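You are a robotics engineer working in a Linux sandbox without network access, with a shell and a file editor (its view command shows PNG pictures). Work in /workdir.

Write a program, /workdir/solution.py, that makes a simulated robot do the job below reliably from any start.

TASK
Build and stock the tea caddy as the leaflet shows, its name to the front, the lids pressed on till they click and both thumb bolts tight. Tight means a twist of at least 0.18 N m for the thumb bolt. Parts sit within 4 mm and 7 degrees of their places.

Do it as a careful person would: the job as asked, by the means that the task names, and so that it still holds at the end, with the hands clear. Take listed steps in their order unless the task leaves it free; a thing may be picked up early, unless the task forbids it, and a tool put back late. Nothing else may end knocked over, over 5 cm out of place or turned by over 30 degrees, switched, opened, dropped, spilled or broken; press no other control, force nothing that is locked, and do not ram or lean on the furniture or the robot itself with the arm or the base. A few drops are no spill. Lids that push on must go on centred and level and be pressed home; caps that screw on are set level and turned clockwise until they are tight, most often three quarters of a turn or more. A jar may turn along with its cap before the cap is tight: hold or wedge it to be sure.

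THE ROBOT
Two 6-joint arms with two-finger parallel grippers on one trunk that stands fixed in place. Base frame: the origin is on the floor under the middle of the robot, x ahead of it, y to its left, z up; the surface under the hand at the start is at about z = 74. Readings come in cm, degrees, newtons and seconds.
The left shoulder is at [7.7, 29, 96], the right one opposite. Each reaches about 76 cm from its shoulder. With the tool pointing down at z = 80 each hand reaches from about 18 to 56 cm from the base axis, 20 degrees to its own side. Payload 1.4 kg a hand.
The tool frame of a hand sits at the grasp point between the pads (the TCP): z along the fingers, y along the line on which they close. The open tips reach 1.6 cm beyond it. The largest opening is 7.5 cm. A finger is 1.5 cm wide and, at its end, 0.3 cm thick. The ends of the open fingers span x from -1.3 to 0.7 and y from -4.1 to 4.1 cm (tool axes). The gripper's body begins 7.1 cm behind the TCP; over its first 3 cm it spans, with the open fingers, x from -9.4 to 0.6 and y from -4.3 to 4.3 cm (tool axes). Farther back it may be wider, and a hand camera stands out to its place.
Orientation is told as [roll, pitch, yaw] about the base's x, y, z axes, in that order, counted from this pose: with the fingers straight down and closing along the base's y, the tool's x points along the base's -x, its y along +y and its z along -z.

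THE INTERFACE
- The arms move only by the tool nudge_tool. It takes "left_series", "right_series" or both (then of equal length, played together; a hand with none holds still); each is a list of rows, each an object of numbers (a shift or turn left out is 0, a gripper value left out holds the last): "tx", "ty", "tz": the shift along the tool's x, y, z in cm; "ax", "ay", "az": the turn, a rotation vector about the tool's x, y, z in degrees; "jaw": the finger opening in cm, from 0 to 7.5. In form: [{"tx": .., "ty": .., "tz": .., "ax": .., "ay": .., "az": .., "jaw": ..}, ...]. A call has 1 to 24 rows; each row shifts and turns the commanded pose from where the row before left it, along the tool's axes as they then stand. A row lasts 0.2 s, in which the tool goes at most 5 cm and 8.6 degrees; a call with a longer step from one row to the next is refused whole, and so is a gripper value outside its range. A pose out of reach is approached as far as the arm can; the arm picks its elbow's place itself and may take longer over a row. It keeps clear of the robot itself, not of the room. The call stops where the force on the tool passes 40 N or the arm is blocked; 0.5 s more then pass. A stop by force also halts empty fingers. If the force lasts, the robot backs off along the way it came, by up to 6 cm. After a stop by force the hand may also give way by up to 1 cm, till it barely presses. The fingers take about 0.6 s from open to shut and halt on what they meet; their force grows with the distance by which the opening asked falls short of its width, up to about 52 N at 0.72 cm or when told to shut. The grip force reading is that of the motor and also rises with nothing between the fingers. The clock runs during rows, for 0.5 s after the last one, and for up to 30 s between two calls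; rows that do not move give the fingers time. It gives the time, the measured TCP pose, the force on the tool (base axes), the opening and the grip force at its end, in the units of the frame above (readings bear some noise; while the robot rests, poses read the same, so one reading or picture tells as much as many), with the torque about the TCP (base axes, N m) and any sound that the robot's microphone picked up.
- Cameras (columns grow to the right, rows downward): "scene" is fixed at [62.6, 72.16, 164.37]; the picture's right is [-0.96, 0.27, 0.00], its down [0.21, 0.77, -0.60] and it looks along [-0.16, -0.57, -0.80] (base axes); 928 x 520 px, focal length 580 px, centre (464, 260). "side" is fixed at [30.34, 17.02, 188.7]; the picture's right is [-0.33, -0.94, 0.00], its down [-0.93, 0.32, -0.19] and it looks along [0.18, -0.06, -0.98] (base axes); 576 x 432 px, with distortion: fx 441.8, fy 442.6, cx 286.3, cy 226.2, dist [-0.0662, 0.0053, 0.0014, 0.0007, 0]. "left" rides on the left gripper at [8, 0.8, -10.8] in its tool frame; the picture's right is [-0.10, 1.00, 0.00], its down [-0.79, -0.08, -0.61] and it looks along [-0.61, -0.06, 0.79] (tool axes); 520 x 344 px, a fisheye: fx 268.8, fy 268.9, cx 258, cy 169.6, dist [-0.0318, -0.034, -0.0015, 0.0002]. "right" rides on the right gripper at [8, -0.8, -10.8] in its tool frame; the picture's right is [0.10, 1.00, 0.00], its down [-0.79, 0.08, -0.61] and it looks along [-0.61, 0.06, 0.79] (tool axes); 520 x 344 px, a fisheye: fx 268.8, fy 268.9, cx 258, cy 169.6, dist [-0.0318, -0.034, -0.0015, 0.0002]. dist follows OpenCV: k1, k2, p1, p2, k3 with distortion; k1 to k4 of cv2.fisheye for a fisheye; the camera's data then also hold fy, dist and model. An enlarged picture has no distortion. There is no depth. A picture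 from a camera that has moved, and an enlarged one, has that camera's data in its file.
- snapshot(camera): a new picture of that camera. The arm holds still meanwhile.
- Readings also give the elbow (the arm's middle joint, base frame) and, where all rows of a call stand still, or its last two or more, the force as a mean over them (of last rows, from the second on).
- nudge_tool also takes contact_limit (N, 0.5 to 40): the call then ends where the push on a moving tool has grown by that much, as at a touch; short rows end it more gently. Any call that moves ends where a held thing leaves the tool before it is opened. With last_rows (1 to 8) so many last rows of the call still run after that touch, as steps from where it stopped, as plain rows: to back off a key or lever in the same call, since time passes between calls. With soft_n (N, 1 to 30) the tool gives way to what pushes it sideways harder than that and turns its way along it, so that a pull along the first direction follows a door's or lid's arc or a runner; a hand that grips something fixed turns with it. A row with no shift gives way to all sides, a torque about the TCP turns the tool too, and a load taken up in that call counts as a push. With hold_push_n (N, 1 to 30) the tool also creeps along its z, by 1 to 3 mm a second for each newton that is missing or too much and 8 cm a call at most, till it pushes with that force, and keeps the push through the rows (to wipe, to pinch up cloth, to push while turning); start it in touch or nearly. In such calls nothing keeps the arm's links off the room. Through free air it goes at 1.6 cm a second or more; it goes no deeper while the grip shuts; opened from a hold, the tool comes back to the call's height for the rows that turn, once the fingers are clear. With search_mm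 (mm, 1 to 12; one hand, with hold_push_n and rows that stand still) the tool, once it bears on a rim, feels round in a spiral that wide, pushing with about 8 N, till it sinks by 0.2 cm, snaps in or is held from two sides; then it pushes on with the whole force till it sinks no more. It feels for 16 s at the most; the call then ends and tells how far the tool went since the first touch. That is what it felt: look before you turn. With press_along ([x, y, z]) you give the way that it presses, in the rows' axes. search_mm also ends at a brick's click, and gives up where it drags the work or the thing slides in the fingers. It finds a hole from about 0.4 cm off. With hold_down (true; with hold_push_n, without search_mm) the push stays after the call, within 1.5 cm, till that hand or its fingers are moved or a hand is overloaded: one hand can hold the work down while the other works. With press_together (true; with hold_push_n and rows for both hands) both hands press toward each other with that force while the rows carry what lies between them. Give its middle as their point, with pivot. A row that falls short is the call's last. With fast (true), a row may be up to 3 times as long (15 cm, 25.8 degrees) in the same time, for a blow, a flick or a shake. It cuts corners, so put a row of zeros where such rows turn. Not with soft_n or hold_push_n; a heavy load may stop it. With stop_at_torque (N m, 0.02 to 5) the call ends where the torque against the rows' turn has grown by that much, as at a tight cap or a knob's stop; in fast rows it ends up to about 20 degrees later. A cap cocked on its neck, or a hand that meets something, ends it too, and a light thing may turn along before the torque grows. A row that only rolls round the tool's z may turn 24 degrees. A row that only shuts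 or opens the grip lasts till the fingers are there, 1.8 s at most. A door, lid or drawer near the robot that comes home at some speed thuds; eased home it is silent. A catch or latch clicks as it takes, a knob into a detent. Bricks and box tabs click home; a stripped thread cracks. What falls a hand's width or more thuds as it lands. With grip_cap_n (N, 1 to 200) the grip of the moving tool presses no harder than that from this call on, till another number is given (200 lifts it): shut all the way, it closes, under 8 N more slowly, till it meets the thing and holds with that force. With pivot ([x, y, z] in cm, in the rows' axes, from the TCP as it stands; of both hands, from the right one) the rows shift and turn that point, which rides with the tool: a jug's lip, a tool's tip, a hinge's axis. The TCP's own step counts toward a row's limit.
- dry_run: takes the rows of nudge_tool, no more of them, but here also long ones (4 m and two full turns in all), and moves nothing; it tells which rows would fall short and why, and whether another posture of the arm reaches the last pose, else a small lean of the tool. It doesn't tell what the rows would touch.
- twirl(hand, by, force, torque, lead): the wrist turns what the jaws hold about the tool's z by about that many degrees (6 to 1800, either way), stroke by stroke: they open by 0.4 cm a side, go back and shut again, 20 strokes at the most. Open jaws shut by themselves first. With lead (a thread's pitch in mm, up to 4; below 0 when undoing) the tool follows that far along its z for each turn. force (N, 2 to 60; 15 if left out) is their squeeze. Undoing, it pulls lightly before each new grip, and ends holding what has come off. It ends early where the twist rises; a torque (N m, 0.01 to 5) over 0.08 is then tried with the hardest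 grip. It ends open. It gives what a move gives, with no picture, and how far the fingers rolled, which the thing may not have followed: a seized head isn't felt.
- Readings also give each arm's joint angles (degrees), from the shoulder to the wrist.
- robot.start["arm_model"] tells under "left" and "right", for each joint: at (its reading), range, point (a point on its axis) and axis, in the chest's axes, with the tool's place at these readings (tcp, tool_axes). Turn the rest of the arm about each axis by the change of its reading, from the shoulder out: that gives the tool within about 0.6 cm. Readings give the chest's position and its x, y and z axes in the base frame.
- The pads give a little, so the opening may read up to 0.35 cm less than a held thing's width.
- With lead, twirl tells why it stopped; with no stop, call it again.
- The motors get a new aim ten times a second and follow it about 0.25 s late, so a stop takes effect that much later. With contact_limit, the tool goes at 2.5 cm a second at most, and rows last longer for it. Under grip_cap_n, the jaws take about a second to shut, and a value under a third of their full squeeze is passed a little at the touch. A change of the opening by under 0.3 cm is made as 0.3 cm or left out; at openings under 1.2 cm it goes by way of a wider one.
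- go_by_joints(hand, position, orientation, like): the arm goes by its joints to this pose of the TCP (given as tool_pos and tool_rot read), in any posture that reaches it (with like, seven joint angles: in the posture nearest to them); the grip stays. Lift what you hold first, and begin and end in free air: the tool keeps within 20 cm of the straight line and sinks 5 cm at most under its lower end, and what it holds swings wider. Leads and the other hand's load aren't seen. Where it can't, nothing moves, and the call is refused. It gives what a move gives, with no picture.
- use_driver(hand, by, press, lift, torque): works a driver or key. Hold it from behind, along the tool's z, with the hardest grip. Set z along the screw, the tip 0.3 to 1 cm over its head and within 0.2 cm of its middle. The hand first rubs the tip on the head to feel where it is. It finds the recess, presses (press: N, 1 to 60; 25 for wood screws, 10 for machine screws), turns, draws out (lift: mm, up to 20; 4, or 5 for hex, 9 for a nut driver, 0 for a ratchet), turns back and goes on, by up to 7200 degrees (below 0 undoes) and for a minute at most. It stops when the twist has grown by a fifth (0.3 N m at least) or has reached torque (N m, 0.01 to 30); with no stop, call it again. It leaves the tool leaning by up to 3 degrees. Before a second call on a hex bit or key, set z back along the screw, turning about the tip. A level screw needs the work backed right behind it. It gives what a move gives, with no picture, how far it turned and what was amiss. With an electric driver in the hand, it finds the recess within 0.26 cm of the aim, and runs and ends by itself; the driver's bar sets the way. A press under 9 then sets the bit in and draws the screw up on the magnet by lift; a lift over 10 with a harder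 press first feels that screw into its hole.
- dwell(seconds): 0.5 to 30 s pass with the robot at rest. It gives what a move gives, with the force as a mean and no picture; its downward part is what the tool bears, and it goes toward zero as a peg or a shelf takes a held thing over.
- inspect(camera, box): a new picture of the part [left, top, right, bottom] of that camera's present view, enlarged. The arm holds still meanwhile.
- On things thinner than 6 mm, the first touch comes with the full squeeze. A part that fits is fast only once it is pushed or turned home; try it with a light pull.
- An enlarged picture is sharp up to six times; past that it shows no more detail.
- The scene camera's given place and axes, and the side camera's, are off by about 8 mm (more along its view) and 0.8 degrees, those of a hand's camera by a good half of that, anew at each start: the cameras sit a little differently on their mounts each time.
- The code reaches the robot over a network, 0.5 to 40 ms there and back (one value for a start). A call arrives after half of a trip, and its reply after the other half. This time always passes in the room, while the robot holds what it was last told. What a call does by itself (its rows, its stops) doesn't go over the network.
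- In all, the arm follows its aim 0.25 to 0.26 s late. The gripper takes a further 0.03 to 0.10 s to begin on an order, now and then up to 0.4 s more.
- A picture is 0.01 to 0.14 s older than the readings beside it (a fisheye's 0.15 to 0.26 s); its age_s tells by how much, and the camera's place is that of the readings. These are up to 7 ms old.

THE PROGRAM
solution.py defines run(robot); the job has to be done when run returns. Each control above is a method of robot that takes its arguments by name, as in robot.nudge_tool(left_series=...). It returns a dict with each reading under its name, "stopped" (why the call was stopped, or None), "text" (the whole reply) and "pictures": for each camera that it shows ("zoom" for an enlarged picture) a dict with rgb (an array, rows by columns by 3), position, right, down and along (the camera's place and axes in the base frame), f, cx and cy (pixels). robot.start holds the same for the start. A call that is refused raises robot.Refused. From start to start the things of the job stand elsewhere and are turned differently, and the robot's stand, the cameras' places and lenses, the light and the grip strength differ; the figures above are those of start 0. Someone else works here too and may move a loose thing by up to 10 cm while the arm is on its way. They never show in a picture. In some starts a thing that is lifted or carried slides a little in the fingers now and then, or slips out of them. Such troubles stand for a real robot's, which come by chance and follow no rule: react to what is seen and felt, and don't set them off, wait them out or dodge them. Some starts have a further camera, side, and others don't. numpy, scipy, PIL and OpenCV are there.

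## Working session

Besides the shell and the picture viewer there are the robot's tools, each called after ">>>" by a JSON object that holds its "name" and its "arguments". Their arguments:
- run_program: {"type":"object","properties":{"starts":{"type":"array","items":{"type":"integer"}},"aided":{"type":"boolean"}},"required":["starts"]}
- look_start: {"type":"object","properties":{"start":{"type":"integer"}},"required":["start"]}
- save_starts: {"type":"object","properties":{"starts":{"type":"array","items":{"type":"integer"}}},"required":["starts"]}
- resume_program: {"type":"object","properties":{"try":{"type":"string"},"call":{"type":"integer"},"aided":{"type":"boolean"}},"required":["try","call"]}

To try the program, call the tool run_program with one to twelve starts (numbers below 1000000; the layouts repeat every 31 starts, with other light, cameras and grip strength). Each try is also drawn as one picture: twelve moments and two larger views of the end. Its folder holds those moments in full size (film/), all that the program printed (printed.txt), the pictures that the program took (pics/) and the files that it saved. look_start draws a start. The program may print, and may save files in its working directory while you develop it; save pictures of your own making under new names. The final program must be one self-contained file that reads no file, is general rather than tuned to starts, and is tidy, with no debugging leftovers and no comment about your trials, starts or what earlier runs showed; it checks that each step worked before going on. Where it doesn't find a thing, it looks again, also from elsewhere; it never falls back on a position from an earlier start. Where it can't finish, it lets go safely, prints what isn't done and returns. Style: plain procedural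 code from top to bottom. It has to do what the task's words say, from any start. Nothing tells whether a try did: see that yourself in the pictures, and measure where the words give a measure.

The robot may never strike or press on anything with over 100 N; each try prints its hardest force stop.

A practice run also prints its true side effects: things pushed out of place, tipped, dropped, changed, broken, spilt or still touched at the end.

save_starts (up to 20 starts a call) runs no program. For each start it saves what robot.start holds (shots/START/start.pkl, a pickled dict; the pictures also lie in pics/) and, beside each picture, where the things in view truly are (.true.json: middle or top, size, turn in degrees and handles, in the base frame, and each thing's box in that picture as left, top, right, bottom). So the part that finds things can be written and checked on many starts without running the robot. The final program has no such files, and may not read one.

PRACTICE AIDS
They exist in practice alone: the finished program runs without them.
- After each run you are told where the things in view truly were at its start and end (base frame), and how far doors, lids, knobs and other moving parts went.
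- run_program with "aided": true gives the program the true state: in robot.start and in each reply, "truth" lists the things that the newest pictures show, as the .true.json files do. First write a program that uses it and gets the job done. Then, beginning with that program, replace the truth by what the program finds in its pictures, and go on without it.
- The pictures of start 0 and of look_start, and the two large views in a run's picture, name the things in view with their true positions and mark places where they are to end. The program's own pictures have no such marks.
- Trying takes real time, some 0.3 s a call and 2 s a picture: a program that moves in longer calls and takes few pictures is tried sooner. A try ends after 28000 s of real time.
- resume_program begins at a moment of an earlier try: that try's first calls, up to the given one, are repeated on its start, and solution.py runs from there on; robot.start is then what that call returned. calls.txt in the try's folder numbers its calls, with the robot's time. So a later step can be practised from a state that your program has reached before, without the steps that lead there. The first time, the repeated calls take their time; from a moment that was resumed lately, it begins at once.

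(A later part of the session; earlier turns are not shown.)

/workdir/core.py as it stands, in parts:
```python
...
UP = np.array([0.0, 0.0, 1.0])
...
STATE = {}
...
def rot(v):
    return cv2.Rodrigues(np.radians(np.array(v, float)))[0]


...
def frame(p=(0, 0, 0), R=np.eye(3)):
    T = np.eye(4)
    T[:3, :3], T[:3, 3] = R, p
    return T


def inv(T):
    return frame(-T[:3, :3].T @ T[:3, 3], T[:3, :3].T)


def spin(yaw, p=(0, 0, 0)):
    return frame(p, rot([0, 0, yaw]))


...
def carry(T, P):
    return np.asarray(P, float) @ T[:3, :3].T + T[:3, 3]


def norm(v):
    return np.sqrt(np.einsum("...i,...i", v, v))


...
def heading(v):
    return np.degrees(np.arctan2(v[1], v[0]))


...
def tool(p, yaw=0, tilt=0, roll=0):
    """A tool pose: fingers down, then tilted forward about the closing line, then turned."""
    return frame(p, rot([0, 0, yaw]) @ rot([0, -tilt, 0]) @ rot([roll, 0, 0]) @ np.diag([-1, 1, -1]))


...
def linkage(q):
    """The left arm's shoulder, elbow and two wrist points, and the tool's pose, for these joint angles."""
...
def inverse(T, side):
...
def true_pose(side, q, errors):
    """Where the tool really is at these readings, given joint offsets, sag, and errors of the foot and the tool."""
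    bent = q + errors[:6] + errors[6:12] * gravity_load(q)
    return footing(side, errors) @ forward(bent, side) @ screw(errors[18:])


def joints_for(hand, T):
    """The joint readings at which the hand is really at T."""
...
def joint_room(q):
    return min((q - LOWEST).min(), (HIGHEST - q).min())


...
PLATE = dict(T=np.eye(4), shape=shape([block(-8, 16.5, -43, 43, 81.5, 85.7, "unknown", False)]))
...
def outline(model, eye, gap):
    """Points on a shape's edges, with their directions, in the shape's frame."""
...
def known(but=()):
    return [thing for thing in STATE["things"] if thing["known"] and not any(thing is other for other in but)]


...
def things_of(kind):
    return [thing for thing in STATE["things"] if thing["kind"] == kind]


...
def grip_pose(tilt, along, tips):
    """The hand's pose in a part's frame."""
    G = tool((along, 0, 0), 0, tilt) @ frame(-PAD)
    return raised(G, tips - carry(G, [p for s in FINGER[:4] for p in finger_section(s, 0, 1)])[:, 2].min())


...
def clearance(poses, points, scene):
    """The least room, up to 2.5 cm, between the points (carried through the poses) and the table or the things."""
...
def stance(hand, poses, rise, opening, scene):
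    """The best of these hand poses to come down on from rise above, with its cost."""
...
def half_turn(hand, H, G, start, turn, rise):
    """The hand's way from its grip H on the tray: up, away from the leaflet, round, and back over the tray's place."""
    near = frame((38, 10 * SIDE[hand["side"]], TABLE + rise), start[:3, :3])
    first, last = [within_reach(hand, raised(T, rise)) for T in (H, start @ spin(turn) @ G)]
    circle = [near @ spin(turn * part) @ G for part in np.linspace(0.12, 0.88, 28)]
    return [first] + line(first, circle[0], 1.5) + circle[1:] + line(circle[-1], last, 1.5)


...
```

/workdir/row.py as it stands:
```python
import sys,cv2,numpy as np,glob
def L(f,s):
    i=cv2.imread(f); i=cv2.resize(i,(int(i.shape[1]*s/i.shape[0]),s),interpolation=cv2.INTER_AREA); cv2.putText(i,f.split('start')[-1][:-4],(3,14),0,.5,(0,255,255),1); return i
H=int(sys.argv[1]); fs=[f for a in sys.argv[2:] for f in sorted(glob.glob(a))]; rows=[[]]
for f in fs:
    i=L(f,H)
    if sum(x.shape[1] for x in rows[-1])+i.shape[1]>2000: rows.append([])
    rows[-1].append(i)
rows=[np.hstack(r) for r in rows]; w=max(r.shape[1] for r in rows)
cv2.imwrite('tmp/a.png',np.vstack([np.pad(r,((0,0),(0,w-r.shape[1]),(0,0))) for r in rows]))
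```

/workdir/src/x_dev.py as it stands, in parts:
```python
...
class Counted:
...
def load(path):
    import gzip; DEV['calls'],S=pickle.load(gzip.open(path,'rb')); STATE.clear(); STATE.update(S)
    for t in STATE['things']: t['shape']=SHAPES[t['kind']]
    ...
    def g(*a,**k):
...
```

```bash
cd /workdir; sed -n '/MARK 5/,$p' runs/028_start0/log.txt | cut -c1-200 | head -130
```

```text
300/453 MARK 5 real 930
300/453 PLAN creamer inf 0s
301/461   drive l 20  True dq [-36.74 -55.56  29.97  26.97   3.29   0.48] eq [-0.25 -0.38  0.21 -0.18 -0.46 -0.13] e [-0.06 -0.03  0.13] F [ 1. -0. -1.] o 7.5
302/461   find bar True [32.76  2.46] [32.73  2.53]
302/461   find long rack True [40.36  8.24] [40.31  8.23]
304/470   drive r 32  True dq [ 31.43  97.4  -76.19 -82.46  36.81   0.1 ] eq [-0.17  0.45 -1.35  1.36 -0.32 -0.05] e [ 0.04 -0.11 -0.04] F [-3.  0.  1.] o 0.0
305/470   register ['right'] False 0.00 of 0
305/470 look#65 creamer 0.83  ri0.83/72 d [ 0.16 -0.43  0.   -0.    0.    0.07] at [ 40.2   27.25   0.    -0.     0.   123.1 ] 
306/472   drive r 3  False dq [ -0.22  10.24 -15.87   5.27  -0.11  -0.31] eq [ 0.14 -0.74  5.61 -2.36  0.23 -0.07] e [-0.87 -0.01 -2.72] F [ 3.  1. -0.] o 0.0
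307/474   press 2 {} [0.74 0.05 1.91] [-1.3, 0.5, 1.7]
308/474   TEXT nudge_tool right hand out of reach, approached as far as the arm can: row 1 (row 1: joint 3 at its end (1 is at the shoulder); short by 0.1 cm and 0.0 degrees)
310/478   drive r 6  True dq [ 0.01 -3.14  1.01 -4.5  -0.03  0.08] eq [-0.03  0.84 -1.82  1.75 -0.07  0.04] e [ 0.03 -0.02 -0.27] F [ 2.  0. -2.] o 0.0
310/478   drive r 5  True dq [-0.03 -8.4   8.1   0.31 -0.02 -0.01] eq [-0.02  0.72 -1.62  1.67 -0.07  0.05] e [ 0.03 -0.02 -0.27] F [ 2.  0. -2.] o 0.0
314/478   register ['right'] False 0.00 of 0
314/478   find creamer True [ 82.45 -28.57] [ 81.62 -28.48]
314/478 PLAN creamer inf 0s
316/490   drive r 30  True dq [ 0.14 -0.53  3.48 -0.37  0.25  0.48] eq [-0.14  0.14 -1.62  1.51 -0.1   0.11] e [ 0.19 -0.15  0.53] F [-4.  0.  1.] o 0.0
317/490   register ['right'] False 0.00 of 0
317/490 look#66 creamer 0.83  ri0.83/72 d [ 0.02 -0.2   0.   -0.    0.    0.36] at [ 40.25  26.65   0.    -0.     0.   122.17] 
318/492   drive r 3  True dq [-0.06  5.22 -4.44 -0.7  -0.08 -0.24] eq [ 0.1  -0.62  0.62  0.22 -0.14  0.12] e [-0.02  0.15  0.16] F [-3.  0.  2.] o 0.0
319/494   press 2 {} [ 0.27  0.07 -0.72] [0.6, -0.2, 0.9]
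320/494   TEXT nudge_tool the right forearm leant on something, up to 8 N
322/502   drive r 3  True dq [-0.06 -0.97 -0.66 -1.5  -0.05 -0.11] eq [ 0.11  0.15 -0.12  1.08  0.32  0.27] e [-0.17 -0.   -0.5 ] F [ 0.  0. -1.] o 0.0
322/502   drive r 5  True dq [-0.04 -7.04  3.62  3.43 -0.04 -0.01] eq [ 0.11  0.15 -0.12  1.08  0.32  0.27] e [-0.17 -0.   -0.5 ] F [ 0.  0. -1.] o 0.0
326/502   find stand False [ 45.   -31.12] 
326/502   find creamer True [ 71.43 -24.15] [ 78.73 -27.49]
326/502 PLAN creamer inf 1s
330/527   drive r 2  True dq [-0.05  1.74 -2.02  2.12  0.17 -0.4 ] eq [0.06 0.04 0.68 0.27 0.2  0.1 ] e [-0.26  0.02 -0.65] F [1. 0. 1.] o 0.0
330/527   drive r 57  True dq [-13.68  18.28 -62.61  61.71 -13.   144.28] eq [ 0.04  0.39  0.17  0.38  0.2  -0.  ] e [-0.26  0.02 -0.65] F [1. 0. 1.] o 0.0
331/527   register ['right'] False 0.00 of 0
331/527 look#67 creamer 0.76  ri0.76/76 d [ 0.05 -0.24  0.    0.    0.   -0.14] at [ 39.14  23.84   0.     0.     0.   131.37] 
334/531   drive r 1  True dq [-0.18  1.47 -3.41  1.69  0.18 -0.18] eq [-0.1  -1.34  5.06 -4.17 -0.19  0.19] e [-0.06 -0.07 -0.86] F [ 1. -1.  4.] o 0.0
334/531   drive r 1  True dq [ 0.1   3.05 -7.06  4.08  0.28  0.08] eq [-0.09 -1.34  5.06 -4.16 -0.2   0.2 ] e [-0.06 -0.07 -0.86] F [ 1. -1.  4.] o 0.0
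334/531   drive r 2  True dq [ -0.22   6.84 -10.09   2.24  -0.24  -0.24] eq [-0.09 -1.35  5.06 -4.15 -0.2   0.21] e [-0.06 -0.07 -0.86] F [ 1. -1.  4.] o 0.0
336/532   TEXT nudge_tool stopped in row 2 (right hand): the arm was blocked (hand on something outside); the commanded pose is now the measured one
336/533   drive r 1  False dq [-0.21  2.15 -2.9   0.92  0.02 -0.24] eq [-0.1  -1.09  6.16 -5.86 -0.53  0.37] e [-0.03  0.02 -1.41] F [3. 1. 0.] o 0.0
336/533   drive r 1  False dq [ 0.1   1.33 -5.06  4.18  0.19 -0.18] eq [-0.1  -1.1   6.16 -5.85 -0.54  0.37] e [-0.03  0.02 -1.41] F [3. 1. 0.] o 0.0
337/535   press 2 {} [0.42 0.04 0.62] [-0.8, 0.6, 2.5]
338/535   TEXT nudge_tool the right forearm leant on something, up to 8 N
339/540   TEXT nudge_tool the right forearm leant on something, up to 8 N
340/542   drive r 3  True dq [ 0.3  -1.14 -2.09  1.06  0.04 -0.01] eq [-0.16  0.31 -0.28  0.48 -0.1  -0.14] e [-0.08 -0.14 -0.3 ] F [ 1.  0. -1.] o 0.0
340/542   drive r 4  True dq [-0.02 -5.7   0.93  4.78 -0.01 -0.01] eq [-0.16  0.31 -0.27  0.48 -0.1  -0.14] e [-0.08 -0.14 -0.3 ] F [ 1.  0. -1.] o 0.0
344/542   register ['right'] False 0.00 of 0
344/542   find stand True [ 45.02 -31.12] [ 42.82 -32.23]
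344/542   find creamer True [ 70.09 -34.59] [ 75.38 -30.33]
344/542 PLAN creamer 4.0 right [24. 60. -0.] [-0.   -0.    4.16] direct 4s
346/558   drive r 41  True dq [  4.94  11.99 -40.18  28.14 -15.01 -83.53] eq [-0.55  0.06 -0.76  1.04 -0.5  -0.32] e [-0.08 -0.54  0.21] F [0. 0. 2.] o 7.5
347/558 look#68 creamer 0.67  ri0.67/43 d [0.15 0.46 0.   0.   0.   0.59] at [ 41.31  19.94   0.    -0.     0.   122.56] 
348/560   drive r 5  True dq [ 0.98  3.09  5.08 -8.42  0.29 -0.18] eq [-0.11 -0.03  0.17 -0.14 -0.12  0.08] e [-0.03 -0.07  0.06] F [-3.  0.  1.] o 7.5
349/560 look#69 creamer 0.66  ri0.66/77 d [0.01 0.03 0.   0.   0.   0.08] at [ 41.28  19.93   0.    -0.     0.   122.64] 
350/561   drive r 1  True dq [ 0.16  0.51 -0.58  0.42  0.2  -0.46] eq [ 0.   -0.23  0.33 -0.36  0.03 -0.03] e [ 0.04 -0.01  0.13] F [-2. -0.  0.] o 7.5
351/563   drive r 3  True dq [ 0.    2.66 -0.36 -2.06 -0.03  0.05] eq [-0.06  0.08 -0.4   0.34 -0.09 -0.11] e [ 0.04 -0.05  0.15] F [-3.  2.  1.] o 7.5
353/566   drive r 3  True dq [-0.01 -1.79  0.08  1.71 -0.   -0.  ] eq [ 0.01  0.14  1.31 -1.26  0.13 -0.  ] e [-0.19 -0.01 -0.71] F [ 3. -0. -1.] o 4.97
354/566 look#70 creamer 0.67  ri0.67/50 d [ 0.27 -0.01  0.29  0.4  -0.15  0.13] at [ 41.34  20.05   1.08  -0.3    0.06 112.96] true [41.4  19.47  1.  ] yaw 25 tilt 90
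356/575   drive r 34  True dq [ 54.17 -27.86  40.11  -5.29  65.21  44.8 ] eq [ 0.07 -0.02  0.54  0.08 -0.05 -0.45] e [-0.24 -0.15 -0.08] F [0. 0. 0.] o 4.97
359/575 look#71 creamer 0.48 x4 ri0.58/49 le0.41/73 d [-0.21  0.01 -0.53 -0.12  1.58  0.51] at [ 3.13 -3.33  5.57 -1.18  2.51 90.99] true [ 3.08 -3.61  5.8 ] yaw 2 tilt 89
360/575 look#72 tray 0.82  ri0.82/224 d [ 0.01 -0.03  0.   -0.    0.   -0.08] at [ 0.  0.  0.  0.  0. -0.] 
361/579   drive r 2  True dq [ 0.38  1.63  1.96 -6.02  1.79  0.25] eq [-0.13 -0.01 -0.08  0.36 -0.2  -0.13] e [ 0.02 -0.09 -0.04] F [ 1. -0.  1.] o 4.97
362/580   drive r 1  True dq [ 0.11  0.02  0.04 -0.26  0.18  0.16] eq [-0.06 -0.07 -0.05 -0.36 -0.01  0.  ] e [0.13 0.07 0.19] F [-0. -0. -1.] o 4.97
363/581   drive r 1  True dq [0.06 0.07 0.05 0.37 0.01 0.  ] eq [-0.08 -0.07 -0.06 -0.34  0.01 -0.14] e [0.14 0.04 0.19] F [ 1. -0.  0.] o 4.97
364/582   drive r 1  True dq [ 0.08  0.07  0.06  0.34 -0.01  0.14] eq [-0.06 -0.01 -0.09  0.51  0.09  0.16] e [-0.02 -0.13 -0.05] F [-0. -1.  1.] o 4.97
365/583   drive r 1  True dq [ 0.06  0.01  0.08 -0.5  -0.09 -0.15] eq [-0.08 -0.07  0.01  0.06  0.   -0.09] e [ 0.04 -0.07  0.04] F [1. 1. 1.] o 4.97
368/583 look#73 creamer 0.60 x4 ri0.60/50 le0.59/53 d [-0.02  0.02  0.    0.13  0.28  0.44] at [ 3.   -2.87  4.46  0.07  0.27 90.36] true [ 2.99 -3.21  4.7 ] yaw 1 tilt 92
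369/587   drive r 1  True dq [ 0.25  0.3  -0.26  0.01  0.64  0.26] eq [ 0.    0.13  0.03 -0.16 -0.   -0.25] e [-0.   -0.02 -0.11] F [-0. -2.  0.] o 4.97
372/587 look#74 creamer 0.62 x4 ri0.66/49 le0.58/52 d [ 0.01  0.   -0.    0.07  0.15  0.22] at [ 2.99 -2.88  4.28 -0.16  0.13 90.37] true [ 2.99 -3.21  4.5 ] yaw 1 tilt 92
373/590   drive r 4 T True dq [ 0.16  1.62  0.05 -1.57  0.41  0.46] eq [ 0.01  0.24 -0.26  0.1  -0.01 -0.07] e [ 0.02  0.06 -0.09] F [ 0. -0. -0.] o 4.97
374/591   drive r 1 T True dq [-0.02  0.02  0.3  -0.38  0.    0.07] eq [-0.07 -0.   -0.29  0.14 -0.05 -0.08] e [0.11 0.05 0.14] F [ 2.  1. -1.] o 4.97
376/594   drive r 4  True dq [-0.05 -4.19 -1.2   5.37 -0.04 -0.04] eq [-0.02 -0.02  0.06 -0.9   0.02  0.14] e [0.15 0.19 0.22] F [-1. -2. -2.] o 5.65
377/594 look#75 creamer 0.83  ri0.83/44 d [ 0.15  0.08  0.35 -0.14  0.41 -0.05] at [ 2.82 -2.75  1.55 -0.14  0.41 89.95] true [ 2.8 -2.9  1.4] yaw 0 tilt 90
377/594 PLAN creamer 1.4 left [-88.  20.  -0.] [ 0.   -0.    4.15] direct 1s
379/602   drive r 28  True dq [ -75.15  -57.93   21.55   80.62  -74.19 -100.95] eq [-0.52 -1.37  0.87 -0.29 -0.51 -0.41] e [-0.31  0.13  0.27] F [ 0.  1. -0.] o 7.45
381/607   drive l 22  True dq [ 48.84  66.36 -60.27  -4.08  13.35   8.83] eq [-0.07  0.94 -1.47  0.9  -0.6   0.05] e [-0.02 -0.13 -0.13] F [-4.  2. -0.] o 7.5
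382/607 look#76 creamer 0.84  le0.85/286 d [-0.01 -0.01 -0.    0.64  0.04  0.2 ] at [ 2.83 -2.77  1.55  0.47  0.49 90.15] true [ 2.8 -2.9  1.4] yaw 0 tilt 90
383/610   drive l 5  True dq [  0.52   0.13  10.79 -11.28   1.31   0.48] eq [-0.08  0.27 -0.72  0.26 -0.36  0.04] e [ 0.09 -0.14  0.11] F [0. 0. 0.] o 7.5
384/610 look#77 creamer 0.74  le0.74/350 d [-0.01 -0.01  0.02 -0.06  0.04  0.02] at [ 2.84 -2.77  1.57  0.41  0.54 90.16] true [ 2.8 -2.9  1.4] yaw 0 tilt 90
385/611   drive l 1  True dq [ 0.1  -0.16  1.44 -1.02  0.31  0.03] eq [-0.07  0.08 -0.22 -0.12 -0.09  0.01] e [ 0.13 -0.03  0.04] F [-0.  0.  0.] o 7.5
386/612   drive l 3  True dq [ 0.06  1.19  2.67 -3.6   0.08 -0.01] eq [-0.13  0.1  -0.07  0.14  0.26 -0.06] e [ 0.02  0.18 -0.06] F [ 0. -0.  1.] o 7.5
387/614   drive l 1  True dq [ 0.1  -0.04 -0.06 -0.06 -0.28  0.04] eq [ 0.07 -0.07  0.23 -0.09  0.1  -0.05] e [-0.06 -0.   -0.04] F [0. 1. 0.] o 7.5
390/618   drive l 3  True dq [-0.08 -1.42 -3.16  4.48  0.04  0.06] eq [ 0.05  0.42 -0.59  0.33  0.05 -0.1 ] e [ 0.01 -0.06 -0.1 ] F [-1.  1. -1.] o 7.45
390/618 PLAN creamer 2.0 left [-87.  35.  -1.] [-0.    0.    4.21] direct 2s
391/622   drive l 12  True dq [ -4.91  -9.47   8.34  -4.31 -14.54  -1.94] eq [-0.06  0.06 -0.1   0.3   0.21  0.1 ] e [-0.1   0.1  -0.04] F [ 2. -1. -0.] o 7.45
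392/622 look#78 creamer 0.71  le0.80/257 d [ 0.05 -0.02  0.02  0.2   0.32 -0.07] at [ 2.85 -2.72  1.59  0.6   0.86 90.1 ] true [ 2.8 -2.8  1.4] yaw 0 tilt 90
393/625   drive l 5  True dq [-0.13  2.92  6.08 -8.98 -0.04 -0.23] eq [ 0.18 -0.22  0.47 -0.42  0.13 -0.07] e [-0.1  -0.08 -0.01] F [ 1. -1.  0.] o 7.45
394/625 look#79 creamer 0.69  le0.69/328 d [ 0.07 -0.03  0.01 -0.51  0.07 -0.03] at [ 2.88 -2.65  1.6   0.09  0.94 90.07] true [ 2.8 -2.8  1.4] yaw 0 tilt 90
395/626   drive l 1  True dq [-0.32  0.83 -0.46 -0.24 -0.53  0.11] eq [-0.02  0.1   0.23  0.05  0.06 -0.09] e [-0.14  0.08 -0.21] F [-3.  1. -0.] o 7.45
396/627   drive l 1  True dq [ 0.01 -0.09 -0.25 -0.03 -0.07  0.08] eq [ 0.04 -0.15 -0.1  -0.15  0.07  0.26] e [ 0.11 -0.06  0.18] F [ 3. -1. -1.] o 7.45
397/629   drive l 3  True dq [-0.04  1.86  1.93 -3.39 -0.07 -0.27] eq [ 0.08 -0.11  0.26 -0.12  0.02 -0.17] e [-0.08 -0.04 -0.03] F [-0.  0.  2.] o 7.45
400/633   drive l 3  True dq [-0.14 -1.78 -2.71  4.72 -0.06  0.06] eq [-0.12  0.   -0.01 -0.15  0.02 -0.07] e [0.11 0.08 0.01] F [-1.  1. -1.] o 7.45
400/633 PLAN creamer 2.1 right [91. 50.  1.] [0.   0.   4.21] direct 2s
401/640   drive l 22  True dq [-43.53 -61.04  38.02  27.13   1.16  -7.23] eq [-0.31 -0.49  0.69 -0.16 -0.08 -0.49] e [-0.2   0.02 -0.14] F [ 1.  0. -1.] o 7.45
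404/647   drive r 27  True dq [ 56.23  71.34 -59.54 -31.14 -11.17  23.88] eq [-0.01  0.08  0.27 -0.25 -0.26  0.41] e [-0.14 -0.04 -0.17] F [-4. -2. -2.] o 7.45
405/647 look#80 creamer 0.47 x2 ri0.56/202 d [ 0.08  0.04  0.02 -0.23 -0.2   0.35] at [ 2.84 -2.58  1.62 -0.1   0.8  90.39] true [ 2.81 -2.6   1.4 ] yaw 0 tilt 90
409/647   find tray True [53.69 10.7 ] [53.72 10.71]
409/647 PLAN creamer 2.6 left [-88.  15.  -1.] [0.   0.   4.11] direct 18s
411/674   drive r 27  True dq [-55.36 -70.16  59.22  31.06  12.1  -23.53] eq [-0.05 -0.07  0.35 -0.29 -0.49 -0.21] e [ 0.08  0.26 -0.16] F [ 2. -0.  1.] o 7.45
413/680   drive l 22  True dq [ 50.46  72.76 -74.11   4.71  17.76  10.59] eq [-0.02  1.75 -4.09  2.46 -0.43 -0.11] e [ 0.06 -0.19  0.32] F [ 2. -1.  1.] o 7.45
414/680 look#81 creamer 0.51 x2 le0.74/296 d [ 0.05  0.02 -0.02  0.31  0.33  0.01] at [ 2.86 -2.61  1.58  0.43  1.36 90.01] true [ 2.81 -2.6   1.4 ] yaw 0 tilt 90
415/683   drive l 6  True dq [  0.2   -1.36  15.13 -13.08   0.68   0.08] eq [-0.1   0.12 -0.21  0.05 -0.12 -0.08] e [ 0.01 -0.01 -0.08] F [-1. -0.  0.] o 7.45
416/683 look#82 creamer 0.61 x2 le0.62/325 d [-0.   -0.01 -0.   -0.04 -0.32 -0.11] at [ 2.87 -2.61  1.58  0.39  1.04 89.9 ] true [ 2.81 -2.6   1.4 ] yaw 0 tilt 90
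417/685   drive l 3  True dq [ 0.18 -0.21  5.78 -6.24  0.18  0.01] eq [ 0.06  0.13 -0.53  0.02  0.17  0.06] e [ 0.17 -0.12  0.12] F [ 0. -0.  1.] o 7.45
418/686   drive l 1  True dq [-0.1  -0.04  0.35  0.11 -0.19 -0.07] eq [ 0.01  0.04  0.36  0.12 -0.11  0.08] e [-0.24  0.07 -0.19] F [-1.  1. -0.] o 7.45
419/687   drive l 1  True dq [-0.01 -0.03 -0.38 -0.11  0.11 -0.08] eq [-0.09  0.02 -0.22 -0.29 -0.12  0.08] e [ 0.21 -0.06  0.09] F [-3.  2. -0.] o 7.45
420/688   drive l 1  True dq [ 0.09 -0.01  0.21  0.3   0.12 -0.08] eq [ 0.02 -0.15  0.18 -0.15  0.04 -0.18] e [ 0.03 -0.01  0.05] F [ 1. -0.  1.] o 7.45
423/693   drive l 3  True dq [-0.11 -0.9  -3.89  4.5  -0.15  0.26] eq [-0.09  0.28  0.37 -0.32 -0.01  0.11] e [-0.08  0.1  -0.4 ] F [-0.  0. -2.] o 7.45
423/693 MARK 6 real 1368
425/700   drive l 29  True dq [-64.43 -75.11  56.47  11.09   8.14  38.17] eq [ 0.04 -0.91  0.04  0.2  -0.08  0.06] e [-0.1 -0.2  0.3] F [ 0. -0. -2.] o 7.45
426/704   drive r 19  True dq [-15.04  -3.09  -4.61   3.75  26.25  48.08] eq [ 0.31  0.75  0.05 -0.18  0.08  0.18] e [ 0.17 -0.   -0.26] F [-0.  1. -1.] o 7.45
```

```bash
cd /workdir; sed -n '299,306p' runs/028_start5/calls.txt | cut -c1-300; cat > recs.py <<'EOF'
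import pickle,sys,numpy as np
f=open(sys.argv[1]+'/rec.pkl','rb'); a,b=int(sys.argv[2]),int(sys.argv[3])
while True:
    try: op=pickle.load(f)
    except EOFError: break
    if a<=op.get('calls',-1)+1<=b:
        for n,c,r in op['replies']:
            side=[k[:-7] for k in op['kw'] if k.endswith('_series')]
            if side:
                s=side[0]; rows=op['kw'][s+'_series']; print(op['calls']+1,n,s,r['time'],r[s+'_tool_pos'],r[s+'_tool_rot'],r[s+'_opening'],r[s+'_ft_force'],r['stopped'],len(rows),[[round(x.get(k,0),1) for k in('tx','ty','tz')] for x in rows[:9]])
            if len(sys.argv)>4 and r.get('truth'):
                L=r['truth']; L=L.get('things',L) if isinstance(L,dict) else L
                print('   ',op['calls']+1,[{k:v for k,v in t.items() if k!='box'} for t in L if sys.argv[4] in t['name']])
EOF
python3 recs.py runs/028_start5 299 312 black; python3 row.py 460 runs/028_start5/ov/069_0.jpg runs/028_start5/ov/070_0.jpg runs/028_start1/ov/011_0.jpg runs/028_start1/ov/018_0.jpg runs/028_start1/ov/019_0.jpg
```

```text
299 425.1 s nudge_tool
300 426.8 s nudge_tool
301 428.2 s nudge_tool
302 428.2 s snapshot
303 431.0 s nudge_tool
304 432.1 s nudge_tool
305 433.7 s nudge_tool
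306 433.7 s snapshot
299 nudge_tool left 425.1 [42.91, 24.44, 81.1] [0.8, -13.2, -15.0] 7.5 [-0.3, -0.5, -0.5] None 5 [[0.8, 0.2, 1.5], [0.2, -0.0, 0.6], [0.2, -0.0, 0.6], [0.2, -0.0, 0.6], [0.0, 0.0, 0.0]]
    299 [{'name': 'black tea tin', 'centre': [43.0, 24.7, 77.7], 'size': [5.1, 5.1, 7.4], 'yaw': -18.0, 'tilt': 0, 'foot_top_z': [74.0, 81.4]}]
    300 [{'name': 'black tea tin', 'centre': [43.0, 24.7, 77.7], 'size': [5.1, 5.1, 7.4], 'yaw': -18.0, 'tilt': 0, 'foot_top_z': [74.0, 81.4]}]
301 nudge_tool left 428.2 [42.86, 24.48, 82.47] [0.9, -13.5, -14.9] 5.03 [-0.2, 0.9, -1.6] None 4 [[-1.2, 0.1, -1.6], [-0.1, 0.0, -0.5], [-0.1, 0.0, -0.5], [0.0, 0.0, 0.0]]
    301 [{'name': 'black tea tin', 'centre': [43.0, 24.7, 79.0], 'size': [5.1, 5.1, 7.4], 'yaw': -18.0, 'tilt': 0, 'foot_top_z': [75.3, 82.8]}]
    302 [{'name': 'black tea tin', 'centre': [43.0, 24.7, 79.0], 'size': [5.1, 5.1, 7.4], 'yaw': -18.0, 'tilt': 0, 'foot_top_z': [75.3, 82.8]}]
303 nudge_tool left 431.0 [43.07, 24.53, 91.01] [0.9, -13.9, -14.8] 2.16 [1.8, 0.4, -0.2] stopped in row 6 (left hand): the held thing left the tool; the commanded pose is now the measured one 19 [[-0.3, 0.0, -1.5], [-0.4, 0.0, -1.6], [-0.4, 0.0, -1.6], [-0.4, 0.0, -1.6], [-0.4, 0.0, -1.6], [0.0, 0.0, 0.0], [0.0, 0.0, 0.0], [-0.1, -0.7, 1.1], [-1.4, -1.6, 0.3]]
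    303 [{'name': 'black tea tin', 'centre': [36.3, 26.1, 76.5], 'size': [5.1, 5.1, 7.4], 'yaw': 124.0, 'tilt': 90, 'foot_top_z': [72.9, 80.1]}]
304 nudge_tool left 432.1 [43.05, 24.55, 90.96] [1.0, -13.8, -14.8] 7.46 [-1.2, 0.0, 0.4] None 1 [[0.0, 0.0, 0.0]]
    304 [{'name': 'black tea tin', 'centre': [36.3, 26.1, 76.5], 'size': [5.1, 5.1, 7.4], 'yaw': 124.0, 'tilt': 90, 'foot_top_z': [72.9, 80.1]}]
305 nudge_tool left 433.7 [42.87, 24.61, 94.84] [0.9, -13.7, -14.8] 7.46 [-0.1, -0.2, -1.0] None 5 [[-0.5, 0.1, -1.6], [-0.2, 0.0, -1.0], [-0.2, 0.0, -1.0], [-0.2, 0.0, -1.0], [0.0, 0.0, 0.0]]
    305 [{'name': 'black tea tin', 'centre': [36.3, 26.1, 76.5], 'size': [5.1, 5.1, 7.4], 'yaw': 124.0, 'tilt': 90, 'foot_top_z': [72.9, 80.1]}]
    306 [{'name': 'black tea tin', 'centre': [36.3, 26.1, 76.5], 'size': [5.1, 5.1, 7.4], 'yaw': 124.0, 'tilt': 90, 'foot_top_z': [72.9, 80.1]}]
    306 [{'name': 'black tea tin', 'centre': [36.3, 26.1, 76.5], 'size': [5.1, 5.1, 7.4], 'yaw': 124.0, 'tilt': 90, 'foot_top_z': [72.9, 80.1]}]
    308 [{'name': 'black tea tin', 'centre': [36.3, 26.1, 76.5], 'size': [5.1, 5.1, 7.4], 'yaw': 124.0, 'tilt': 90, 'foot_top_z': [72.9, 80.1]}]
    309 [{'name': 'black tea tin', 'centre': [36.3, 26.1, 76.5], 'size': [5.1, 5.1, 7.4], 'yaw': 124.0, 'tilt': 90, 'foot_top_z': [72.9, 80.1]}]
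    310 [{'name': 'black tea tin', 'centre': [36.3, 26.1, 76.5], 'size': [5.1, 5.1, 7.4], 'yaw': 124.0, 'tilt': 90, 'foot_top_z': [72.9, 80.1]}]
    311 [{'name': 'black tea tin', 'centre': [36.3, 26.1, 76.5], 'size': [5.1, 5.1, 7.4], 'yaw': 124.0, 'tilt': 90, 'foot_top_z': [72.9, 80.1]}]
312 nudge_tool left 441.8 [23.26, 44.51, 104.14] [2.5, -18.0, 14.9] 7.46 [0.7, 1.1, 1.1] None 20 [[0.3, -0.0, 0.7], [0.0, 0.0, 0.0], [0.0, 0.0, 0.0], [0.7, 0.8, -0.7], [1.2, 2.0, -0.9], [1.6, 2.4, -1.2], [1.6, 2.2, -1.2], [1.6, 2.1, -1.2], [1.6, 1.9, -1.2]]
    312 [{'name': 'black tea tin', 'centre': [36.3, 26.1, 76.5], 'size': [5.1, 5.1, 7.4], 'yaw': 124.0, 'tilt': 90, 'foot_top_z': [72.9, 80.1]}]
```

View /workdir/tmp/a.png

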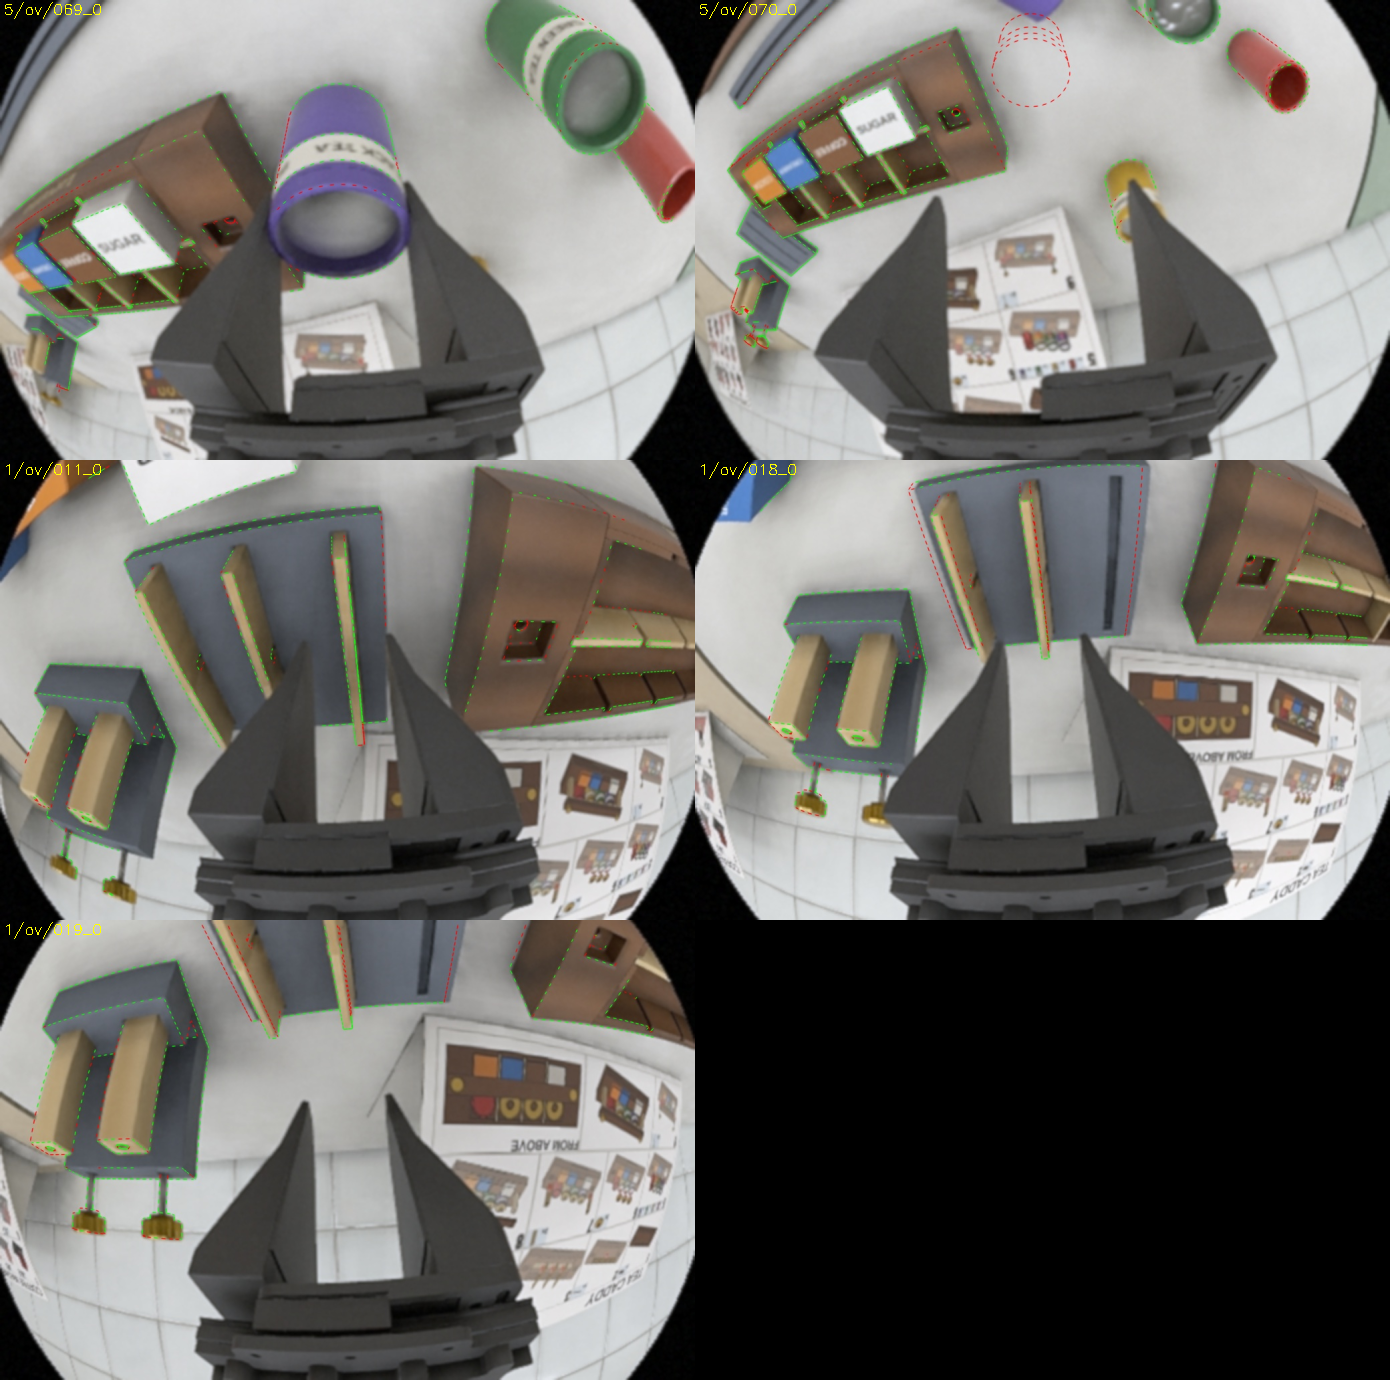

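View /workdir/runs/028_start5/film.png

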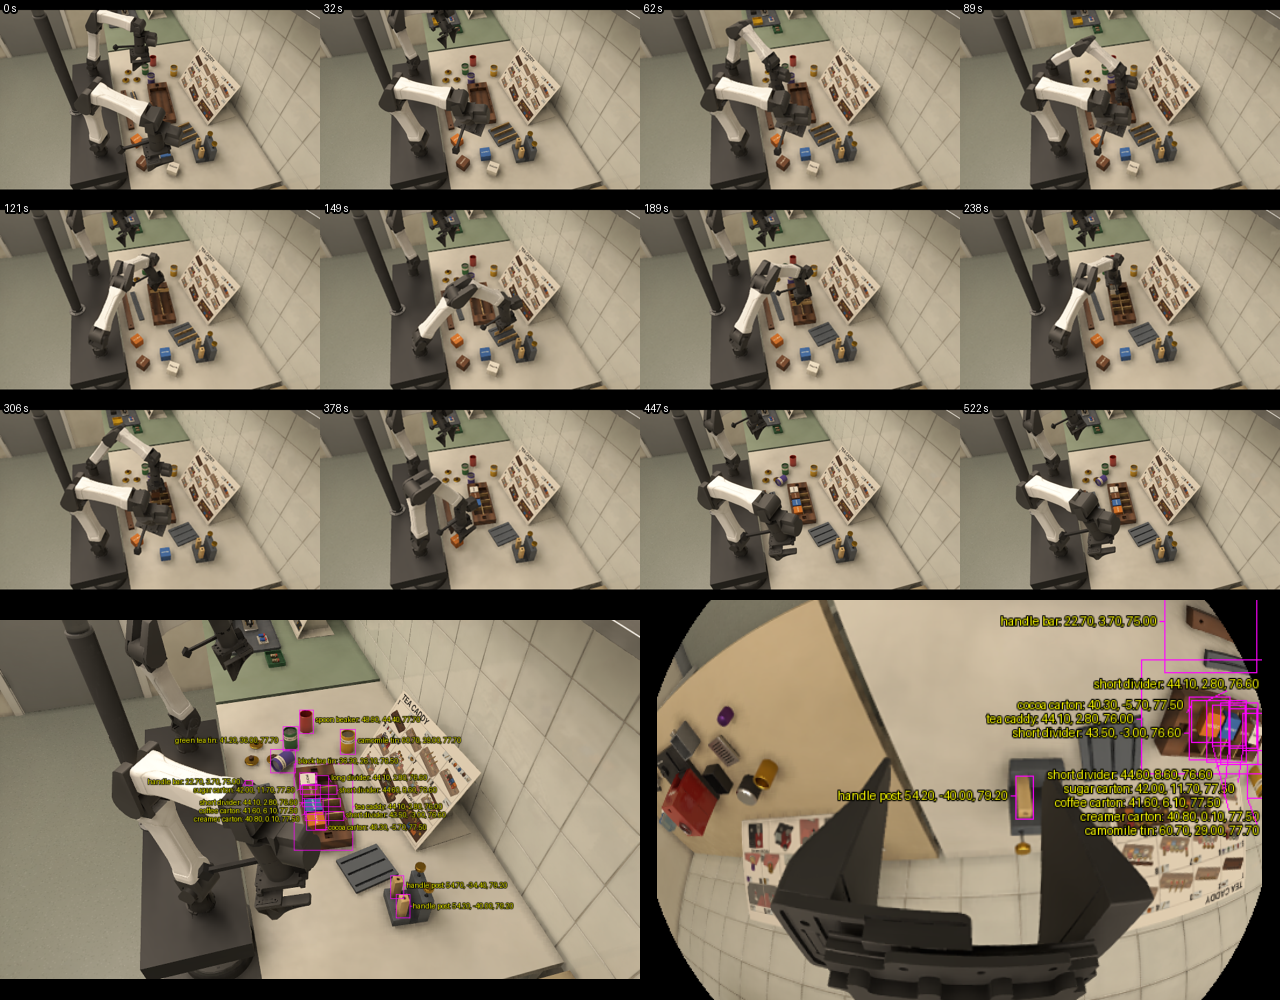

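```bash
cd /workdir; cat > t33.py <<'EOF'
exec(open('core.py').read()); exec(open('src/x_dev.py').read())
load('runs/028_start0/state_5.pkl'); h=STATE['hands']['right']; print([b['T'][:3,3] for b in things_of('bolt')])
f=open('runs/028_start0/rec.pkl','rb')
while True:
    try: op=pickle.load(f)
    except EOFError: break
    if 303<=op.get('calls',-1)+1<=354 and 'right_series' in op['kw']:
        r=op['replies'][0][2]; ro,p,y=r['right_tool_rot']; q=inverse(tool(r['right_tool_pos'],y,-p,ro),'right'); T=true_pose('right',q,h['on']['errors'])
        P=linkage(inverse(T,'right'))[0]*[1,-1,1]; L=np.r_[np.linspace(P[1],P[2],30),np.linspace(P[2],P[3],9)]; d=[]
        for b in things_of('bolt'):
            Q=carry(inv(b['T']),L); g=np.hypot(np.maximum(norm(Q[:,:2])-1.28,0),np.maximum(Q[:,2]-13.58,0)); d.append('%.1f@%d'%(g.min(),g.argmin()))
        print(op['calls']+1,d,carry(T,[0,0,1.65]),q.round(),'LEANT' if 'leant' in r['text'] else '')
load('runs/028_start3/state_name.pkl'); tray=things_of('tray')[0]; S=tray['T']; h=STATE['hands']['left']; tips=1.7; print(S[:3,3],heading(S[:,0]),h['on']['errors'][:6])
for slant,along,tilt,skew in itertools.product((12,17),(0,2.5),(0,-12),(0,-6)):
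        wall=6.1; G=spin(180,(0,wall,0))@grip_pose(tilt,along,tips); H=S@frame((0,wall,tips+.025*slant),rot([slant,0,skew]))@frame((0,-wall,-tips))@G; E=S@spin(180)@G
        a,b=[stance(h,[T],3,3.5,known([tray]))[0] for T in (H,E)]
        surface=outline(tray['shape'],50*UP,1.0)[0]; surface=np.c_[surface,np.full(len(surface),.3)]
        print(slant,along,tilt,skew,joints_for(h,H).round(),joints_for(h,E).round(),'%.1f %.1f'%(a,b),[(round(min(joint_room(joints_for(h,T)) for T in p),1),round(clearance([T@inv(G) for T in p[::2]],surface,known([tray])+[PLATE]),1)) for rise in (10,13,16) for p in [half_turn(h,H,G,S,-180,rise)]] if a+b<99 else '')
EOF
python3 t33.py
```

```text
[array([ 51.04, -29.88,  74.4 ]), array([ 49.32, -35.63,  74.4 ])]
303 ['15.4@21', '17.4@18'] [ 81.81 -28.39  92.5 ] [  6.  77.  24.  12.  97. -70.] 
304 ['6.1@23', '10.3@20'] [ 81.91 -28.49  81.55] [  6.  87.  30.  -4.  96. -70.] 
306 ['3.2@21', '8.6@18'] [ 81.44 -28.71  76.69] [  6.  96.  20.  -2.  96. -70.] 
307 ['3.5@21', '8.7@18'] [ 82.23 -28.65  78.7 ] [  6.  97.  18.  -4.  96. -71.] 
308 ['3.7@21', '8.9@19'] [ 82.42 -28.58  79.89] [  6.  93.  25.  -9.  96. -71.] 
309 ['5.0@23', '9.6@20'] [ 81.11 -28.74  78.87] [  6.  88.  32.  -4.  96. -71.] 
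310 ['6.8@23', '10.7@20'] [ 82.42 -28.59  83.61] [  6.  86.  31.  -7.  96. -71.] 
315 ['15.1@23', '17.2@20'] [ 81.61 -28.51  92.61] [  6.  73.  35.   4.  96. -70.] 
316 ['6.4@23', '10.5@20'] [ 81.81 -28.69  82.05] [  6.  85.  33.  -6.  96. -70.] 
318 ['4.5@22', '9.3@19'] [ 81.76 -28.6   79.49] [  6.  90.  29.  -6.  96. -70.] 
319 ['3.7@21', '8.9@19'] [ 82.04 -28.52  78.83] [  6.  93.  25.  -6.  96. -70.] 
320 ['7.4@32', '12.7@27'] [ 71.73 -23.97  75.86] [ 12.  72.  84. -47. 102. -68.] LEANT
321 ['7.5@33', '12.8@28'] [ 70.88 -24.1   77.73] [ 12.  66.  88. -42. 102. -68.] 
322 ['7.5@32', '12.8@29'] [ 71.55 -23.98  79.33] [ 12.  65.  87. -42. 102. -68.] 
327 ['22.1@38', '25.3@38'] [ 58.6  -26.51  90.22] [ 12.  60.  31.  74. 112.  -7.] 
328 ['15.1@38', '15.8@38'] [ 70.41 -27.72  91.02] [-2. 45. 78.  5. 88. 76.] 
329 ['10.8@23', '11.4@20'] [ 79.53 -27.39  82.9 ] [-1. 82. 26. 18. 89. 76.] 
330 ['9.9@23', '10.5@20'] [ 78.87 -27.49  80.87] [-1. 84. 25. 20. 89. 76.] 
332 ['8.1@22', '8.7@20'] [ 79.21 -27.75  79.18] [-2. 88. 22. 18. 88. 76.] 
333 ['8.2@22', '8.9@20'] [ 79.21 -27.42  79.27] [-2. 89. 18. 20. 89. 76.] 
334 ['7.5@22', '8.2@20'] [ 79.36 -27.78  78.67] [-2. 89. 20. 18. 89. 76.] 
335 ['8.9@22', '9.5@20'] [ 79.36 -27.41  80.25] [-1. 89. 17. 21. 89. 76.] 
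336 ['6.9@22', '7.6@20'] [ 79.38 -27.66  78.13] [-2. 90. 21. 16. 88. 76.] 
337 ['6.9@22', '7.7@20'] [ 79.82 -27.62  78.8 ] [-2. 89. 22. 14. 88. 76.] 
338 ['7.8@32', '3.7@32'] [ 70.9  -34.56  76.93] [-10.  64.  79. -18.  82.  71.] LEANT
339 ['8.8@34', '5.3@34'] [ 69.76 -34.69  78.6 ] [-10.  60.  82. -14.  82.  71.] LEANT
340 ['9.8@34', '6.8@34'] [ 70.82 -34.7   80.62] [-10.  59.  80. -12.  82.  71.] 
345 ['20.7@38', '20.2@38'] [ 63.57 -31.99  92.48] [-7. 38. 74. 25. 76.  7.] 
346 ['15.5@24', '15.1@24'] [ 75.74 -30.68  85.18] [ -6.  71.  39.  17.  66. -13.] 
348 ['11.1@26', '10.8@25'] [ 75.63 -29.68  80.28] [ -5.  74.  44.   8.  66. -13.] 
350 ['10.9@26', '10.7@25'] [ 75.67 -29.58  80.09] [ -4.  74.  44.   8.  67. -13.] 
351 ['9.2@25', '8.9@24'] [ 75.67 -29.63  77.96] [ -5.  77.  43.   7.  67. -13.] 
353 ['9.9@26', '9.7@25'] [ 75.77 -29.59  79.07] [ -4.  75.  45.   6.  67. -13.] 
[50.29 -0.05 74.  ] -96.42803618573508 [-0.44  0.78 -1.09 -0.16 -0.04 -1.22]
12 0 0 0 [ 30.  73.  37.  60.  94. 114.] [ 42.  66.  50.  64.  90. -53.] 3.4 0.7 [(np.float64(3.2), np.float64(1.5)), (np.float64(2.5), 2.5), (np.float64(3.4), 2.5)]
12 0 0 -6 [ 29.  75.  33.  61.  94. 108.] [ 42.  66.  50.  64.  90. -53.] 2.4 0.7 [(np.float64(6.4), np.float64(1.1)), (np.float64(2.5), 2.5), (np.float64(4.3), 2.5)]
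12 0 -12 0 [ 26.  67.  51.  47.  82. 110.] [ 45.  85.  15.  88.  99. -49.] 1.4 inf 
12 0 -12 -6 [ 26.  70.  45.  51.  81. 104.] [ 45.  85.  15.  88.  99. -49.] 1.1 inf 
12 2.5 0 0 [ 27.  68.  46.  55.  94. 111.] [ 45.  73.  37.  71.  90. -51.] 1.7 1.3 [(np.float64(3.9), np.float64(1.5)), (np.float64(4.5), 2.5), (np.float64(1.2), 2.5)]
12 2.5 0 -6 [ 27.  71.  41.  57.  93. 105.] [ 45.  73.  37.  71.  90. -51.] 1.3 1.3 [(np.float64(3.9), np.float64(1.2)), (np.float64(4.5), 2.5), (np.float64(1.2), 2.5)]
12 2.5 -12 0 [ 23.  65.  56.  45.  82. 108.] [ 47.  85.  15.  89.  99. -47.] 1.1 inf 
12 2.5 -12 -6 [ 23.  69.  48.  50.  81. 101.] [ 47.  85.  15.  89.  99. -47.] 0.9 inf 
17 0 0 0 [ 30.  65.  54.  46.  97. 114.] [ 42.  66.  50.  64.  90. -53.] inf 0.7 
17 0 0 -6 [ 30.  66.  52.  47.  96. 108.] [ 42.  66.  50.  64.  90. -53.] 1.1 0.7 [(np.float64(6.4), np.float64(0.9)), (np.float64(2.5), 2.5), (np.float64(4.3), 2.5)]
17 0 -12 0 [ 27.  62.  63.  35.  84. 110.] [ 45.  85.  15.  88.  99. -49.] 1.3 inf 
17 0 -12 -6 [ 26.  64.  59.  39.  83. 104.] [ 45.  85.  15.  88.  99. -49.] 0.9 inf 
17 2.5 0 0 [ 28.  62.  60.  43.  96. 112.] [ 45.  73.  37.  71.  90. -51.] 1.6 1.3 [(np.float64(3.9), np.float64(1.1)), (np.float64(4.5), 2.5), (np.float64(1.2), 2.5)]
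17 2.5 0 -6 [ 27.  63.  57.  44.  95. 105.] [ 45.  73.  37.  71.  90. -51.] 0.9 1.3 [(np.float64(3.9), np.float64(0.9)), (np.float64(4.5), 2.5), (np.float64(1.2), 2.5)]
17 2.5 -12 0 [ 24.  60.  67.  34.  83. 108.] [ 47.  85.  15.  89.  99. -47.] 1.0 inf 
17 2.5 -12 -6 [ 23.  62.  62.  38.  82. 101.] [ 47.  85.  15.  89.  99. -47.] 0.8 inf 
```

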